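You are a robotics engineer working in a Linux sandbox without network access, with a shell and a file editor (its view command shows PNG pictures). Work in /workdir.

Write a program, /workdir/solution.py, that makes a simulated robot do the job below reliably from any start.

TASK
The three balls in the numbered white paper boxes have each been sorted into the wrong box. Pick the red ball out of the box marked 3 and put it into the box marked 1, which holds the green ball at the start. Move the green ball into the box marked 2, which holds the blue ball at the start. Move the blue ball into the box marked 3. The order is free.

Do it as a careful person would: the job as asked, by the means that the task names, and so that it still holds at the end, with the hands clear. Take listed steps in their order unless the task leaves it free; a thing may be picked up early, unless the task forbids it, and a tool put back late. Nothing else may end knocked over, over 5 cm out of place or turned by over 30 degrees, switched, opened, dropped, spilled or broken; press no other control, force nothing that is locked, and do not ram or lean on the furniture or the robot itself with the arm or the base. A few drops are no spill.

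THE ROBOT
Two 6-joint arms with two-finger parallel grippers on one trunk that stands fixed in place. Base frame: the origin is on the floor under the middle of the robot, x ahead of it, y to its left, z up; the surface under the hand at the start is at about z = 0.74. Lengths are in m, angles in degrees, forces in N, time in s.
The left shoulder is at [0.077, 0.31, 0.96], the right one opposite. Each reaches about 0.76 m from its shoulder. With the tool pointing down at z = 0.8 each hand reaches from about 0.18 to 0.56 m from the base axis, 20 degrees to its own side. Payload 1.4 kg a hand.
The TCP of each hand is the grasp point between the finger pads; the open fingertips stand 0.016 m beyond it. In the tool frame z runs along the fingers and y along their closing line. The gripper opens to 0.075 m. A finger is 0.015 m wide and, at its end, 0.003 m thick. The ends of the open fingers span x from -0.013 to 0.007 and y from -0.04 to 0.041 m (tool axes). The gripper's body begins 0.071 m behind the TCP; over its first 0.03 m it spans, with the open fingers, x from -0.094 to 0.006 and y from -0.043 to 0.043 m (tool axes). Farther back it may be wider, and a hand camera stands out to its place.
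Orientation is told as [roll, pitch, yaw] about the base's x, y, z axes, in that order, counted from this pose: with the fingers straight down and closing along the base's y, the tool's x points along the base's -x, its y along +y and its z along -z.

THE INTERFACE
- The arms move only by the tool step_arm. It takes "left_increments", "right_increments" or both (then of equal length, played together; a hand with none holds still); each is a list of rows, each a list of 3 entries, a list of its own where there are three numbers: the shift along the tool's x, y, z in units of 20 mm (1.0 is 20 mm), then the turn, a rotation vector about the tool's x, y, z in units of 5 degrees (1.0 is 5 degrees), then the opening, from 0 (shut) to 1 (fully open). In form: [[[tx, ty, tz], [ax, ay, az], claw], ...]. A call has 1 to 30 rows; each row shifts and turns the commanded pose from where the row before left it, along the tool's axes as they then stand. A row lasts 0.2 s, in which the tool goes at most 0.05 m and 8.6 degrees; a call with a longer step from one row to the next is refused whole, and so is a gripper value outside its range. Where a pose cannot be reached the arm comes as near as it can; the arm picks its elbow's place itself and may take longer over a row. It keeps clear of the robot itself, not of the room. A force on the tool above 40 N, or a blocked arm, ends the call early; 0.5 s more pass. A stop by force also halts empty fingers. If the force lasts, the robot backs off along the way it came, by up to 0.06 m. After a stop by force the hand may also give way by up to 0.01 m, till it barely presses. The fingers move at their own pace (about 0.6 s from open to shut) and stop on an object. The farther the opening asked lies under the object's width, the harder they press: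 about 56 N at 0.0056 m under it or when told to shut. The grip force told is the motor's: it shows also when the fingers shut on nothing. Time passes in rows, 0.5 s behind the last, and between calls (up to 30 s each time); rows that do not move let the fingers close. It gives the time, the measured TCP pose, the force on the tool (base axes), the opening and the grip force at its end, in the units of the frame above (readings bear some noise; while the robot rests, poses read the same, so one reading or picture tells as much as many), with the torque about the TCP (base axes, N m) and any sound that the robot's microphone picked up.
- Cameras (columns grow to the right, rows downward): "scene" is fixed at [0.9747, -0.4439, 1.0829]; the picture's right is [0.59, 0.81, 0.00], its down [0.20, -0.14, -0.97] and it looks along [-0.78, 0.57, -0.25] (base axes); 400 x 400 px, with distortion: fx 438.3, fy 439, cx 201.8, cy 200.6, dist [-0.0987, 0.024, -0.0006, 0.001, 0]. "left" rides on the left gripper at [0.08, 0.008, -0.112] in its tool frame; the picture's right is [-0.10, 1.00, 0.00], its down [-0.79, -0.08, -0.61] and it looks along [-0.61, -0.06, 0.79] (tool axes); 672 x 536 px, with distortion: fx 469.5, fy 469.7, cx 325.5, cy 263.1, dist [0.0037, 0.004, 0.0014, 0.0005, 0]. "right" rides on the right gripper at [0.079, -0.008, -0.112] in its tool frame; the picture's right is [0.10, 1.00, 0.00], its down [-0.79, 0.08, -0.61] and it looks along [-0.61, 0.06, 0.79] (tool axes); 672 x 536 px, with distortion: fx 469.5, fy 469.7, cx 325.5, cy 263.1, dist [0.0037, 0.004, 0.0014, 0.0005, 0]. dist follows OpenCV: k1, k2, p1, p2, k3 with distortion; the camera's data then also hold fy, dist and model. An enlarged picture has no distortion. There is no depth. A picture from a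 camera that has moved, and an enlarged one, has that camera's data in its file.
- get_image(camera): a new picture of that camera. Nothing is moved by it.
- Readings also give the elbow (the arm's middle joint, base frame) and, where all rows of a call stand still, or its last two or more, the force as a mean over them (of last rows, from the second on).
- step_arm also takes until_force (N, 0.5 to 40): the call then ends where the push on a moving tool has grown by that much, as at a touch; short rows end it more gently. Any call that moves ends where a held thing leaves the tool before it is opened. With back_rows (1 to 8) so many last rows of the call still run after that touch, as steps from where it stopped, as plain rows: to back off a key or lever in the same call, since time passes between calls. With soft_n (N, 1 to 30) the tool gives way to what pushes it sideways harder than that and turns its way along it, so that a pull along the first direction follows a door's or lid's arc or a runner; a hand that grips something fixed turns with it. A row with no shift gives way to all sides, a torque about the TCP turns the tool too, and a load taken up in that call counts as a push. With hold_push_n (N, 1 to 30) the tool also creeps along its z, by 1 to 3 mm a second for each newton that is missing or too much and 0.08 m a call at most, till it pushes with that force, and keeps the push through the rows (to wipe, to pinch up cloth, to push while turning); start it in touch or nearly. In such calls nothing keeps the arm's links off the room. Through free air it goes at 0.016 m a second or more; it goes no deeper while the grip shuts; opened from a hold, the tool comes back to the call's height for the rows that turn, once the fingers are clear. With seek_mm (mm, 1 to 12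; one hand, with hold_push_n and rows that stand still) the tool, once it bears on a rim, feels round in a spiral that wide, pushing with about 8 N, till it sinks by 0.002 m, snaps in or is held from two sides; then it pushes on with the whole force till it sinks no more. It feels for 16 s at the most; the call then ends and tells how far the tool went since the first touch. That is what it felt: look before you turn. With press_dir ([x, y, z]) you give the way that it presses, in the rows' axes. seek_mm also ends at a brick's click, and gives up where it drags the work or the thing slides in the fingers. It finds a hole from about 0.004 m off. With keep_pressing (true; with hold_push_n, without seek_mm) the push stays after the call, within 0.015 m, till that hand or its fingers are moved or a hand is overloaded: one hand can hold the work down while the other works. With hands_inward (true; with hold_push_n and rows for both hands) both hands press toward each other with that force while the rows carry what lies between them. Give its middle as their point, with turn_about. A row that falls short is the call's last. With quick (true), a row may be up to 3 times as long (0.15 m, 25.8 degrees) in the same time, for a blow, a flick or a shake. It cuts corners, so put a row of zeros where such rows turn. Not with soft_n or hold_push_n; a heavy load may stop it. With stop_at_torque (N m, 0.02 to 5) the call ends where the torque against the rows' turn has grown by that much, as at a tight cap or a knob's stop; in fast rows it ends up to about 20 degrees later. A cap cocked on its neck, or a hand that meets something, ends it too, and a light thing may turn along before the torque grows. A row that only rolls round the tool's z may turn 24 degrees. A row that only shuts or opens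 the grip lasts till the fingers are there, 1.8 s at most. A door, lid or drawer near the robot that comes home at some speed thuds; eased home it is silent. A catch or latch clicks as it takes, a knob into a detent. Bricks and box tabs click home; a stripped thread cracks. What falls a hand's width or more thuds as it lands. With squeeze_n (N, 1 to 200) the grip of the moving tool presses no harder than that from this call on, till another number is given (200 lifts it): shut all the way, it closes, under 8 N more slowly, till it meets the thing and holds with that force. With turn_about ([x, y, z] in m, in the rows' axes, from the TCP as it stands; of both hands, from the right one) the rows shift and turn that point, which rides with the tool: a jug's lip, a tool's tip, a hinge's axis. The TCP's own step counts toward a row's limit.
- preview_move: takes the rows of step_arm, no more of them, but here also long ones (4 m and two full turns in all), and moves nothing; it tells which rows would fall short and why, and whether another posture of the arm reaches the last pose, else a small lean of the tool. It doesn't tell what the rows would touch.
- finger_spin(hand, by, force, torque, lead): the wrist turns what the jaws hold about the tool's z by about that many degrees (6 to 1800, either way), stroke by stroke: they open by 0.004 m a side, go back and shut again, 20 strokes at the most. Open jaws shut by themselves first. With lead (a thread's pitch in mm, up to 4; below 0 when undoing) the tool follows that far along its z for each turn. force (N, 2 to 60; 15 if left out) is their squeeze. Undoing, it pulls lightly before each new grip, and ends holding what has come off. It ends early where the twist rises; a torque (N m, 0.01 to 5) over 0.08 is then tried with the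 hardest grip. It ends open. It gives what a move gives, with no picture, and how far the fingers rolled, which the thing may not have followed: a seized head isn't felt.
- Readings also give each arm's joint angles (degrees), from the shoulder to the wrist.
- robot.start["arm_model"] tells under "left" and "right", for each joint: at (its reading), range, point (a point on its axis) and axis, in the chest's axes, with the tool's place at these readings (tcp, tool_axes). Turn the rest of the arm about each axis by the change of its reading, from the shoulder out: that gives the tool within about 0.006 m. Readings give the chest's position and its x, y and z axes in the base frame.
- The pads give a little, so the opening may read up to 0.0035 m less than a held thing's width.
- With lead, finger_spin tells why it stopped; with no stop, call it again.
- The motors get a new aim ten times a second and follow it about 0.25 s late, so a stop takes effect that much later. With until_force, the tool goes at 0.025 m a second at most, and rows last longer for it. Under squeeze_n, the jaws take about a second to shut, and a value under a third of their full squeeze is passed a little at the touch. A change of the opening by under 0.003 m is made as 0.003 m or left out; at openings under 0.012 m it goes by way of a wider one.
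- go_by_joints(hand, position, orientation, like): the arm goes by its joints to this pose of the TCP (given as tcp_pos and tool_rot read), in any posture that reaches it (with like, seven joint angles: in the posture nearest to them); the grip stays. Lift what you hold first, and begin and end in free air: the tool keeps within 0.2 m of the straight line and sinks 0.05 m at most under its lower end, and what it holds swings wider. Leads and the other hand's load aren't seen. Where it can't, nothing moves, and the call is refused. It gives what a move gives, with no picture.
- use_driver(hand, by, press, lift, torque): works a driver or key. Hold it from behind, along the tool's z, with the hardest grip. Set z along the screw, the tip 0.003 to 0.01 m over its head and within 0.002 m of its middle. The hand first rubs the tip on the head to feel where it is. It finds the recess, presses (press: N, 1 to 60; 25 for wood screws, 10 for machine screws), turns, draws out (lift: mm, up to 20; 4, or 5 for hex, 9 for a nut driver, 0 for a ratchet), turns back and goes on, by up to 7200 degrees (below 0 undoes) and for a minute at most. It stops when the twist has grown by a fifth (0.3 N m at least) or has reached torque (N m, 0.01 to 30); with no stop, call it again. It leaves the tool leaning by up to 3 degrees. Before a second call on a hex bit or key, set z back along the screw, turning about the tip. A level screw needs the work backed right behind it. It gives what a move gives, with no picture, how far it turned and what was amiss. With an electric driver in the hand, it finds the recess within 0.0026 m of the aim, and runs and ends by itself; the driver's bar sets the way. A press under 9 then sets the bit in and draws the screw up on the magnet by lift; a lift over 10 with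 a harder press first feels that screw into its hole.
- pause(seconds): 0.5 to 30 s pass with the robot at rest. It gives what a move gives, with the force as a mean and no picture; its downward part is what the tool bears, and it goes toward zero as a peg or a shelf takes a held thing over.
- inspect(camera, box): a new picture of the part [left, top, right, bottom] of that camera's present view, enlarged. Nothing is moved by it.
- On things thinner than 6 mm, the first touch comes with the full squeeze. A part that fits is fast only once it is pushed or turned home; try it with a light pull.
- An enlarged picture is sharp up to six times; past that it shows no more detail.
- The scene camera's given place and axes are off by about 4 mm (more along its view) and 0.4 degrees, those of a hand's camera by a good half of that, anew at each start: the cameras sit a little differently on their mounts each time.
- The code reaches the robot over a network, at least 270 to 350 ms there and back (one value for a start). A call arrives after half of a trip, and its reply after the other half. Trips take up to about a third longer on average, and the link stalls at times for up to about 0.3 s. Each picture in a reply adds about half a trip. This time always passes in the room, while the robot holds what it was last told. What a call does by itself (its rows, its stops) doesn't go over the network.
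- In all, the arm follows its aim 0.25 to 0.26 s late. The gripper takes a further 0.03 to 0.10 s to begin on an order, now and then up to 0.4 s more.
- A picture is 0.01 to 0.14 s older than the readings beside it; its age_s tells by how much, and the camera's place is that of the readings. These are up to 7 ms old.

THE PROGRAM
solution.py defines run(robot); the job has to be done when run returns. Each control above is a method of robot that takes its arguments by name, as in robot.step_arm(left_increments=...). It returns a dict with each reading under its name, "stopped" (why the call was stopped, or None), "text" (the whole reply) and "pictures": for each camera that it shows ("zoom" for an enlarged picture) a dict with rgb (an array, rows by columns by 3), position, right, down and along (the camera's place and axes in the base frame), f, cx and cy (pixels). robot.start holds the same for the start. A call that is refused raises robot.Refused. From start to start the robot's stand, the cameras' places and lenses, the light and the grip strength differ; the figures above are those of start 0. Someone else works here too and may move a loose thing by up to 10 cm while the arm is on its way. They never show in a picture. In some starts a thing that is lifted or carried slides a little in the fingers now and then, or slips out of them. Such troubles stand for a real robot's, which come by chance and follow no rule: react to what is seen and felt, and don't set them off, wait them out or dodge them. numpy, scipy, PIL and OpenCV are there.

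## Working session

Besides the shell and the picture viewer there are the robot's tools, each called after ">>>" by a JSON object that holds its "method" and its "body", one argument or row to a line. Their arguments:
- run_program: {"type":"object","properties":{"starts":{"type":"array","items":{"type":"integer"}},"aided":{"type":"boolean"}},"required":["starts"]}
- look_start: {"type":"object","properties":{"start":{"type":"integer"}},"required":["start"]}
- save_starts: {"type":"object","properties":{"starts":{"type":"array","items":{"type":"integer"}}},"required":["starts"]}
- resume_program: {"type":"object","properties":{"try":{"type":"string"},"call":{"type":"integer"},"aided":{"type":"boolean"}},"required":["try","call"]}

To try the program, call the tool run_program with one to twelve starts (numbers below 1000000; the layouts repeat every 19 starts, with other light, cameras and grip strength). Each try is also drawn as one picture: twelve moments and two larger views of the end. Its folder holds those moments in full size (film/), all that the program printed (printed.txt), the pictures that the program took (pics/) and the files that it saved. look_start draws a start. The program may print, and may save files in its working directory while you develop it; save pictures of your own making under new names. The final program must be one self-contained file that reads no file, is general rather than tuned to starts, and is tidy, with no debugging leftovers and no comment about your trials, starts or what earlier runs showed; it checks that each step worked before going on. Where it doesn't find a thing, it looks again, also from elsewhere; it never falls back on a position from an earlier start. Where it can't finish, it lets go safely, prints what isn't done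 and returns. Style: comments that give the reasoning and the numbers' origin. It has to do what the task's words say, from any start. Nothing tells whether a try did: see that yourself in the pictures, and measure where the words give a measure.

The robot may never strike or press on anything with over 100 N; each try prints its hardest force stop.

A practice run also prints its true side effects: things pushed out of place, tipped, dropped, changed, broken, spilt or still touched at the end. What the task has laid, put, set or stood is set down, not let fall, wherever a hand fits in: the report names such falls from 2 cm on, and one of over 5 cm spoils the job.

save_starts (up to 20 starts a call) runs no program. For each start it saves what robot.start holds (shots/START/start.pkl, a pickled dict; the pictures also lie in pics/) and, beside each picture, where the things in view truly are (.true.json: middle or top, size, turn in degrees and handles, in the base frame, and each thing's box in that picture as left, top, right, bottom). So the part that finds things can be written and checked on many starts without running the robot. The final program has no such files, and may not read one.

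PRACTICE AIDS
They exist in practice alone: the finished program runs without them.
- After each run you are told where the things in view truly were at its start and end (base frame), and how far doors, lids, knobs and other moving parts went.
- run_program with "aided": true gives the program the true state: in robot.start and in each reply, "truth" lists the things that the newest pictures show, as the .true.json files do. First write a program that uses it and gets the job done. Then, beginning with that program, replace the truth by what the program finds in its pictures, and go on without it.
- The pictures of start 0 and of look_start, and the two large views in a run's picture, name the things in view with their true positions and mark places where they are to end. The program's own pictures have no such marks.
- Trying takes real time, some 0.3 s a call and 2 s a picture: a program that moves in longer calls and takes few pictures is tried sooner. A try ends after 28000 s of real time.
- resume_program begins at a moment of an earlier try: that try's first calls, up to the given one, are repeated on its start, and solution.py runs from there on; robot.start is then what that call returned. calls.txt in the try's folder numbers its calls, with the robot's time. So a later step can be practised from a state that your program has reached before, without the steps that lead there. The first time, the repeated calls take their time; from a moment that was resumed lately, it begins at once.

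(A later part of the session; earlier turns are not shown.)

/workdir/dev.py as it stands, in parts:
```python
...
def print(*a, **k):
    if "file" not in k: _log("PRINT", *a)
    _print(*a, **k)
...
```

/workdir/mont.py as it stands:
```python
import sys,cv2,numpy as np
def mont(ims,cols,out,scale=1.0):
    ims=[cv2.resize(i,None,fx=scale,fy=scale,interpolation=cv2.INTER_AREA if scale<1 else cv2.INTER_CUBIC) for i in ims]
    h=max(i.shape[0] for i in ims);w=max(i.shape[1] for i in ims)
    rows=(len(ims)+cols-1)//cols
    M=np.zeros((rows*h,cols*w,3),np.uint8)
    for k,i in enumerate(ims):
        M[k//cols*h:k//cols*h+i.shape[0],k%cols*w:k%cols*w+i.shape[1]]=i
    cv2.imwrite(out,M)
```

```bash
cd /workdir; grep -v truth runs/004_start2/dev.txt | cut -c1-210 | sed -n '1,88p' | sed "s/'//g; s/  */ /g"
```

```text
[0 0.0] balls [(green, [ 491.5 -172.9 747.1], [ 489.8 -173.3], np.float64(25.5)), (blue, [355.1 -84.5 751.5], [355.8 -83.7], np.float64(18.4)), (red, [486.9 3.9 746.1], [484.5 1.6], np.fl
[0 0.0] balls [] err [0. 0. 0. 0. 0.] [0. 0. 0.] mount [1.7 1. 0.6] 1
[1 1.8] move r [ 446.5 -188.5 934.7] [ 0. -5. 16.4] miss [-4.6 -2.5 2.7] F [-7.1, -1.8, -1.6] w 75.0
[2 1.8] balls [(green, [ 525.3 -173.4 748.1], [ 524.4 -173.7], np.float64(10.5)), (red, [520.7 5.1 750.9], [521.6 6.2], np.float64(19.9))] err [ 0.2 -0.3 -7.7 0.6 0.8] [-33.4 -7. -0.3] mou
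[3 1.8] balls [(green, [ 525.6 -173.7 749. ], [ 525.3 -173.8], np.float64(4.7))] err [ 0.1 -0.3 -7.7 0.8 0.6] [-33.5 -6.2 0.7] mount [0. 0. 0.] 0
[4 4.8] move r [ 320.2 -112.6 934.7] [ 0. -5. 36.2] miss [ 8.3 2.2 -7.7] F [1.5, 0.3, -0.2] w 75.0
[5 4.8] balls [(green, [ 518.4 -172.6 751.1], [ 519.9 -172.6], np.float64(26.3)), (blue, [378.7 -82.3 749.4], [378.7 -82.4], np.float64(8.1)), (red, [514. 5.5 755.2], [519.2 9.1], np.flo
[6 4.8] balls [(blue, [378. -82.7 751.3], [378.8 -82.2], np.float64(3.5))] err [ 0.5 -0.4 -7. -0. 1.1] [-30.6 -8.4 3.4] mount [0. 0. 0.] 0
[7 7.7] move r [444. -44.4 916.5] [ -0. -20. 34.] miss [-7.8 -2.8 5.5] F [-9.3, -4.7, -3.1] w 75.0
[8 7.7] balls [(red, [522. 6.6 750.8], [522.9 7.2], np.float64(9.4))] err [ 0.4 -0.6 -7.1 0.1 1.5] [-31.9 -8.6 2.5] mount [ 1.9 -0.8 0.7] 1
[9 7.7] balls [(red, [519.9 5.3 751.6], [521.3 6.4], np.float64(5.1))] err [ 0.7 -0.6 -7.2 0.2 1.5] [-32.2 -8.6 4. ] mount [ 1.9 -0.8 0.7] 1
[9 7.7] boxes [([ 527.9 -170.6], 6, 1.0, 0.76), ([521.9 9.4], -3, 0.67, 0.45)]
[9 7.7] boxes [([384.8 -84.2], 0, 0.96, 0.62), ([522.8 11.8], 3, 0.7, 0.47), ([226.8 13.8], 0, 0.51, 0.34)]
[9 7.7] boxes [([527.3 8.4], -3, 0.99, 0.7)]
[9 7.7] plan_put right (green, 2) 6.3
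[9 7.7] plan_put left (green, 2) 5.9
[9 7.7] plan_put right (blue, 3) 5.2
[9 7.7] plan_put left (blue, 3) 6.5
[9 7.7] plan_put right (red, 1) 7.1
[9 7.7] plan_put left (red, 1) -16.6
[9 7.7] CHOOSE right (green, 2)
[10 12.6] move r [ 517. -173.4 819. ] [ -0. -10. 15.5] miss [ 0.7 1. -2.2] F [-0.1, -0.1, 1.3] w 25.8
[11 12.6] balls [(green, [ 512.4 -178. 739.1], [ 507.7 -179.7], np.float64(3.3))] err [ 0.5 -0.7 -6.4 0.1 1.7] [-29.6 -8.3 7. ] mount [-0.1 -1.6 4.3] 3
[11 12.6] boxes [([ 511.9 -170.6], 3, 0.57, 0.38)]
[12 15.0] move r [ 504.3 -179.4 819.3] [ 0. -16. -4.9] miss [ -2.5 0.1 -12.4] F [-3.2, -0.5, -2.4] w 25.8
[13 15.0] balls [(green, [ 535.6 -171.8 756.3], [ 542.9 -171.4], np.float64(7.9))] err [ 0.8 -0.5 -6.8 0.2 1.8] [-30.4 -8.3 9. ] mount [ 0.1 -1.6 4.2] 5
[13 15.0] boxes [([ 543.7 -163.7], 6, 0.54, 0.27)]
[14 16.8] move r [ 500.8 -179.6 819.3] [ -0.4 -15.3 -4.7] miss [2.1 1.5 3.5] F [-1.0, 0.1, -2.6] w 25.8
[15 18.0] move r [ 539.3 -171.1 819.4] [ 0. -18. -5.1] miss [ 4. 2.4 14.9] F [-9.3, -2.4, 1.0] w 25.8
[16 18.0] balls [] err [ 0.8 -0.5 -6.8 0.2 1.8] [-30.4 -8.3 9. ] mount [ 0.1 -1.6 4.2] 7
[16 18.0] boxes [([ 530.9 -167.4], 3, 0.51, 0.45)]
[17 20.5] move r [ 482.7 -188.2 934.1] [ 0. -10. 14.9] miss [ -1. -1.9 -13.9] F [6.8, 1.8, 0.2] w 25.8
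[18 20.5] balls [(green, [ 523.9 -175.9 747.6], [ 523. -176.3], np.float64(9.5)), (red, [522. 2. 753.], [523.7 5. ], np.float64(22.0))] err [ 1. 0.1 -7.5 0.1 1.5] [-30.7 -8.5 13.3] mount
[18 20.5] boxes [([ 530.9 -171.4], 3, 0.84, 0.63), ([530.9 8.6], -6, 0.83, 0.52)]
[19 22.9] move r [ 520. -176.5 819. ] [ 0. -10. 5.] miss [ 3.6 1.3 12.4] F [7.0, 1.9, -0.3] w 25.8
[20 22.9] balls [(green, [ 525.8 -175.3 747.6], [ 524.8 -175.6], np.float64(3.6))] err [ 1. 0.4 -7.8 0.1 1.5] [-30.8 -8.5 14.7] mount [ 0.1 -1.6 4.2] 11
[20 22.9] boxes [([ 537. -168.3], 3, 0.62, 0.52)]
[21 22.9] balls [(green, [ 523.3 -175.8 750.6], [ 523.9 -175.7], np.float64(2.7))] err [ 1.1 0.3 -7.8 0.1 1.5] [-31.1 -8.6 15.1] mount [ 0.1 -1.6 4.2] 11
[22 26.0] move r [ 521. -175.9 784. ] [ 0. -10. 5.] miss [0. 0.3 3.3] F [-3.9, -0.6, 1.9] w 25.8
[23 27.0] move r [ 521. -175.9 784. ] [ 0. -10. 5.] miss [0.1 0.2 1.3] F [-3.9, -1.1, 1.3] w 25.8
[24 27.0] balls [(green, [ 522.4 -175.1 749.7], [ 522.5 -175.1], np.float64(2.0))] err [ 1. 0.1 -7.6 0. 1.5] [-30.9 -8.6 13.8] mount [ 0.1 -1.6 4.2] 11
[25 29.0] move r [ 519.4 -175.4 765.2] [ 0. -10. 5.] miss [1.7 0.2 0.7] F [-1.8, -1.1, 2.4] w 25.8
[26 30.0] move r [ 519.4 -175.4 765.2] [ 0. -10. 5.] miss [-0.6 -2.1 -2.1] F [-8.3, -2.0, 1.1] w 25.8
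[27 31.0] move r [ 519.4 -175.4 765.2] [ 0. -10. 5.] miss [-1.2 -0.2 -1.9] F [1.3, -0.6, 0.0] w 25.8
[28 32.1] move r [ 519.4 -175.4 765.2] [ 0. -10. 5.] miss [-0.5 0.3 -1. ] F [2.6, 0.2, 0.3] w 25.8
[29 32.1] balls [(green, [ 522. -173.7 749.3], [ 521.8 -173.7], np.float64(1.5))] err [ 1. 0.1 -7.5 0. 1.5] [-30.7 -8.6 13.3] mount [ 0.1 -1.6 4.2] 11
[30 33.8] move r [ 519. -173.9 758.8] [ 0. -10. 5.] miss [ 0.8 -0.8 4.3] F [-4.0, -1.1, 1.3] w 25.8
[31 35.0] move r [ 519. -173.9 758.8] [ 0. -10. 5.] miss [1.7 0.1 1.1] F [-2.7, -1.2, 2.1] w 25.8
[32 36.1] move r [ 519. -173.9 758.8] [ 0. -10. 5.] miss [ 0.9 -0.1 1. ] F [6.2, 1.3, 2.0] w 25.8
[33 37.9] grip 0.0 w 13.9 f 16.0 pos [ 520.5 -173.8 759.6] F [-0.5, -1.1, 2.9]
[34 39.5] move r [ 520.5 -173.8 819. ] [ 0. -10.3 5.1] miss [ -5.4 -1.6 -16.9] F [0.9, -0.9, -2.0] w 13.9
[35 40.7] move r [ 520.5 -173.8 819. ] [ 0. -10.3 5.1] miss [-0.1 0.4 0.4] F [9.9, 3.4, -0.7] w 13.9
[35 40.7] plan_put right (green, 2) 6.3
[36 43.6] move r [404.1 -75.3 819.2] [ 0. -34. 12.9] miss [-1.5 -2.8 1.6] F [2.9, 0.6, -2.4] w 13.9
[37 43.6] balls [] err [ 1. 0.1 -7.5 0. 1.5] [-30.7 -8.6 13.3] mount [ 0.1 -1.6 4.2] 11
[37 43.6] boxes [([420.8 -14.2], 18, 0.73, 0.37)]
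[37 43.6] plan_put right (green, 2) 11.2
[38 46.3] move r [418. -16.4 819.4] [ 0. -18. 38.4] miss [ 3.7 1.9 10. ] F [-7.1, -6.3, -0.1] w 13.9
[39 46.3] balls [(red, [517.9 8.3 750.3], [518.8 8.8], np.float64(16.6))] err [ 0.9 -0.1 -7.1 -0.2 1.2] [-29.7 -8.7 12.3] mount [ 0.1 -1.6 4.2] 11
[39 46.3] boxes [([522.8 9.8], 0, 0.6, 0.32)]
[40 48.9] move r [372.3 -53.5 934.1] [ 0. -10. 38.4] miss [ 0.6 0.1 -11.4] F [-3.4, -1.8, -3.4] w 13.9
[41 48.9] balls [(red, [515.3 5.9 752.6], [517.7 7.4], np.float64(11.7))] err [ 1. 0.1 -7.3 -0.2 1.2] [-29.9 -8.8 13.8] mount [ 0.1 -1.6 4.2] 11
[41 48.9] boxes [([524.8 9.8], -3, 0.57, 0.34)]
[42 51.3] move r [489.5 -60.5 920.5] [ 0. -20. 29.2] miss [-7.6 3.6 7.8] F [-7.3, -3.7, -1.1] w 13.9
[43 51.3] balls [(red, [509. -2.5 737.6], [504. -7.6], np.float64(15.6))] err [ 1. 0.3 -7.5 -0.2 1.2] [-29.6 -8.7 14.7] mount [ 0.1 -1.6 4.2] 11
[43 51.3] boxes [([506.8 -8.2], -3, 0.57, 0.39), ([618.8 263.8], -3, 0.6, 0.36)]
[44 53.7] move r [418.1 40.6 911.6] [ -0. -25. 43.7] miss [ 5.5 -2.4 -7.4] F [3.2, 1.3, 0.2] w 13.9
[45 53.7] balls [(red, [521.4 7.8 750.1], [521.9 8. ], np.float64(5.8))] err [ 1.1 0.5 -7.7 -0.2 1.3] [-29.7 -8.7 16. ] mount [ 0.1 -1.6 4.2] 12
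[45 53.7] boxes [([531.8 9.7], -6, 0.65, 0.43)]
[46 56.2] move r [311. 63.9 934.1] [ 0. -10. 55.5] miss [ 2.1 -0.4 8.4] F [-1.7, -2.0, -2.0] w 13.9
[47 56.2] balls [] err [ 1.1 0.5 -7.7 -0.2 1.3] [-29.7 -8.7 16. ] mount [ 0.2 -1.6 4. ] 14
[47 56.2] boxes [([227.8 171.7], 0, 0.82, 0.42), ([223.8 361.7], 0, 0.79, 0.39)]
[48 58.7] move r [244.1 -51.6 938.7] [ 0. -5. 53.6] miss [ 0.6 1.5 -2. ] F [3.6, 4.0, 1.6] w 13.9
[49 58.7] balls [(blue, [329.3 -44.8 750.3], [329.7 -44.6], np.float64(8.0)), (red, [514.7 2. 753.3], [518.9 3.7], np.float64(36.9))] err [ 1.4 0.5 -7.9 0. 1.4] [-30.8 -8.6 18.8] mount [ 
[49 58.7] boxes [([334.8 -46.2], -3, 0.96, 0.57), ([520.8 7.8], -3, 0.78, 0.55), ([212.8 85.8], 0, 0.84, 0.48)]
[49 58.7] plan_put right (green, 2) 5.9
[50 62.7] move r [356.1 -47.5 819.3] [ 0. -32. 0.] miss [-1.2 3.2 5.1] F [-3.0, -2.3, 1.9] w 13.9
[51 62.7] balls [] err [ 1.4 0.5 -7.9 0. 1.4] [-30.8 -8.6 18.8] mount [ 0.2 -1.6 4. ] 15
[51 62.7] boxes [([ 552.8 -178.2], 3, 0.9, 0.46)]
[52 66.0] move r [301.5 -77.9 938.6] [ 0. -5. 42.7] miss [ 0. -3.5 -4.1] F [-5.6, -4.9, -2.5] w 13.9
[53 66.0] balls [(blue, [328.3 -43.4 749.5], [328.3 -43.4], np.float64(7.8)), (red, [512.4 2.2 754.7], [517.4 5. ], np.float64(25.2))] err [ 1.3 0.3 -7.8 -0.1 1.4] [-30.8 -8.8 16.7] mount [ 
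[53 66.0] boxes [([328.8 -44.2], 0, 0.83, 0.48), ([220.8 69.8], 0, 0.72, 0.41)]
[53 66.0] plan_put right (green, 2) 2.6
[54 69.6] move r [350.6 -44.2 819.4] [ 0. -26. 1.] miss [1.6 3.3 5.3] F [2.3, 0.7, 1.4] w 13.9
[55 69.6] balls [(blue, [327.6 -43.2 751.1], [328.8 -43.1], np.float64(10.7))] err [ 1.2 0.5 -7.9 -0.1 1.4] [-30.8 -8.8 16.9] mount [ 0.2 -1.6 4. ] 16
[55 69.6] boxes [([ 536.8 -174.2], 3, 0.8, 0.43)]
[56 72.7] move r [296. -76.4 938.6] [-0. -5. 43.6] miss [-1.8 -1.2 -8.5] F [-0.3, 0.1, -2.7] w 13.9
[57 72.7] balls [(blue, [327.9 -43.1 749. ], [327.8 -43.2], np.float64(7.8)), (red, [512.4 3.1 753.9], [516.8 5.5], np.float64(26.0))] err [ 1.2 0.6 -8. -0.1 1.4] [-30.8 -8.7 17.2] mount [ 
```

```bash
cd /workdir; cat > show.py <<'E'
import pickle,sys,numpy as np,cv2
from mont import mont
def load(run):
    st,rec=pickle.load(open(f'runs/{run}/rec.pkl','rb'))
    for r in rec: r['pic']['rgb']=cv2.imdecode(r['png'],1)
    return st,rec
if __name__=='__main__':
    st,rec=load(sys.argv[1]);ns=[int(a) for a in sys.argv[4:]];ims=[]
    for r in rec:
        if r['n'] in ns or not ns:
            i=r['pic']['rgb'][:,:,::-1].copy();cv2.putText(i,str(r['n']),(5,45),0,1.6,(0,255,255),3);ims.append(i)
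    mont(ims,int(sys.argv[2]),'/tmp/a.png',float(sys.argv[3]))
E
python3 show.py 004_start2 4 0.5 11 13 16 29 37 39 51 55; grep truth runs/004_start2/dev.txt | head -14 | sed "s/'//g; s/  */ /g; s/, 0.7[46][0-9]//g" | cut -c1-200;  python3 - <<'E'
from show import *
st,rec=load('004_start2')
print([(r['n'],r['pic']['age_s']) for r in rec[:16]])
E
grep -E "boxes|PRINT" runs/004_start1/dev.txt | head -22 | cut -c1-150
```

```text
[2 1.8] truth [(b, [0.52, 0.01]), (p, [0.522, -0.166], 0.0), (b, [0.52, -0.17]), (p, [0.382, -0.085], 0.0), (b, [0.38, -0.08]), (p, [0.523, 0.005], 0.0)]
[3 1.8] truth [(b, [0.52, 0.01]), (p, [0.522, -0.166], 0.0), (b, [0.52, -0.17]), (p, [0.382, -0.085], 0.0), (b, [0.38, -0.08]), (p, [0.523, 0.005], 0.0)]
[5 4.8] truth [(b, [0.52, 0.01]), (p, [0.522, -0.166], 0.0), (b, [0.52, -0.17]), (p, [0.382, -0.085], 0.0), (b, [0.38, -0.08]), (p, [0.523, 0.005], 0.0)]
[6 4.8] truth [(b, [0.52, 0.01]), (p, [0.522, -0.166], 0.0), (b, [0.52, -0.17]), (p, [0.382, -0.085], 0.0), (b, [0.38, -0.08]), (p, [0.523, 0.005], 0.0)]
[8 7.7] truth [(b, [0.52, 0.01]), (p, [0.522, -0.166], 0.0), (b, [0.52, -0.17]), (p, [0.382, -0.085], 0.0), (b, [0.38, -0.08]), (p, [0.523, 0.005], 0.0)]
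[9 7.7] truth [(b, [0.52, 0.01]), (p, [0.522, -0.166], 0.0), (b, [0.52, -0.17]), (p, [0.382, -0.085], 0.0), (b, [0.38, -0.08]), (p, [0.523, 0.005], 0.0)]
[11 12.6] truth [(b, [0.52, 0.01]), (p, [0.522, -0.166], 0.0), (b, [0.52, -0.17]), (p, [0.382, -0.085], 0.0), (b, [0.38, -0.08]), (p, [0.523, 0.005], 0.0)]
[13 15.0] truth [(b, [0.52, 0.01]), (p, [0.522, -0.166], 0.0), (b, [0.52, -0.17]), (p, [0.382, -0.085], 0.0), (b, [0.38, -0.08]), (p, [0.523, 0.005], 0.0)]
[16 18.0] truth [(b, [0.52, 0.01]), (p, [0.522, -0.166], 0.0), (b, [0.52, -0.17]), (p, [0.382, -0.085], 0.0), (b, [0.38, -0.08]), (p, [0.523, 0.005], 0.0)]
[18 20.5] truth [(b, [0.52, 0.01]), (p, [0.522, -0.166], 0.0), (b, [0.52, -0.17]), (p, [0.382, -0.085], 0.0), (b, [0.38, -0.08]), (p, [0.523, 0.005], 0.0)]
[20 22.9] truth [(b, [0.52, 0.01]), (p, [0.522, -0.166], 0.0), (b, [0.52, -0.17]), (p, [0.382, -0.085], 0.0), (b, [0.38, -0.08]), (p, [0.523, 0.005], 0.0)]
[21 22.9] truth [(b, [0.52, 0.01]), (p, [0.522, -0.166], 0.0), (b, [0.52, -0.17]), (p, [0.382, -0.085], 0.0), (b, [0.38, -0.08]), (p, [0.523, 0.005], 0.0)]
[24 27.0] truth [(b, [0.52, 0.01]), (p, [0.522, -0.166], 0.0), (b, [0.52, -0.17]), (p, [0.382, -0.085], 0.0), (b, [0.38, -0.08]), (p, [0.523, 0.005], 0.0)]
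[29 32.1] truth [(b, [0.52, 0.01]), (p, [0.522, -0.166], 0.0), (b, [0.52, -0.17]), (p, [0.382, -0.085], 0.0), (b, [0.38, -0.08]), (p, [0.523, 0.005], 0.0)]
[(0, 0.044), (0, 0.047), (2, 0.025), (3, 0.038), (5, 0.014), (6, 0.017), (8, 0.041), (9, 0.033), (11, 0.028), (13, 0.025), (16, 0.041), (18, 0.014), (20, 0.034), (21, 0.04), (24, 0.036), (29, 0.016)]
[10 10.0] boxes [('[ 574.6 -114. ]', 3, 0.95, 0.67), ('[570.6  66. ]', 0, 0.74, 0.42)]
[10 10.0] boxes [('[430.6 -29.5]', -3, 0.94, 0.52), ('[572.6  68.5]', 3, 0.7, 0.4), ('[280.6 106.5]', 0, 0.56, 0.34)]
[10 10.0] boxes [('[575.   65.9]', -3, 0.93, 0.57), ('[745.  349.9]', -3, 0.51, 0.26)]
[12 14.9] boxes [('[ 580.6 -112. ]', 3, 0.62, 0.49)]
[31 37.4] boxes []
[33 40.5] boxes [('[ 574.6 -113.5]', 3, 0.87, 0.52), ('[434.6 -27.5]', -12, 0.85, 0.48)]
[35 44.0] boxes [('[584.6  66.5]', -6, 0.82, 0.5)]
[37 47.3] boxes [('[ 574.6 -115.5]', 3, 0.89, 0.53), ('[428.6 -31.5]', 0, 0.84, 0.47)]
[39 51.1] boxes [('[280.6   0.5]', 0, 0.5, 0.34)]
[41 54.6] boxes [('[ 574.6 -113.5]', 6, 0.84, 0.49), ('[428.6 -27.5]', 0, 0.85, 0.46)]
[43 57.8] boxes [('[570.6  68.5]', -6, 0.71, 0.43)]
[45 60.7] boxes [('[ 574.6 -115.5]', 3, 0.86, 0.5), ('[434.6 -29.5]', -12, 0.85, 0.47)]
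[47 64.0] boxes [('[572.6  70.5]', -6, 0.71, 0.4), ('[ 698.6 -137.5]', -18, 0.63, 0.37)]
[49 67.1] boxes [('[ 574.6 -115.5]', 3, 0.91, 0.54), ('[434.6 -29.5]', -12, 0.85, 0.47)]
[49 67.1] PRINT no steady view of box 2
[51 69.6] boxes [('[ 571.3 -111.1]', 6, 0.87, 0.57), ('[571.3  64.9]', -3, 0.99, 0.49)]
[53 71.5] boxes [('[ 572.6 -111.5]', 6, 0.86, 0.54), ('[574.6  64.5]', -6, 0.98, 0.47)]
[55 75.2] boxes []
[57 80.2] boxes [('[ 572.6 -115.5]', 0, 0.87, 0.56)]
[59 83.3] boxes []
[61 85.7] boxes [('[574.3  70.8]', 0, 0.81, 0.44)]
[63 88.0] boxes [('[ 574.3 -113.2]', 6, 0.62, 0.4)]
```

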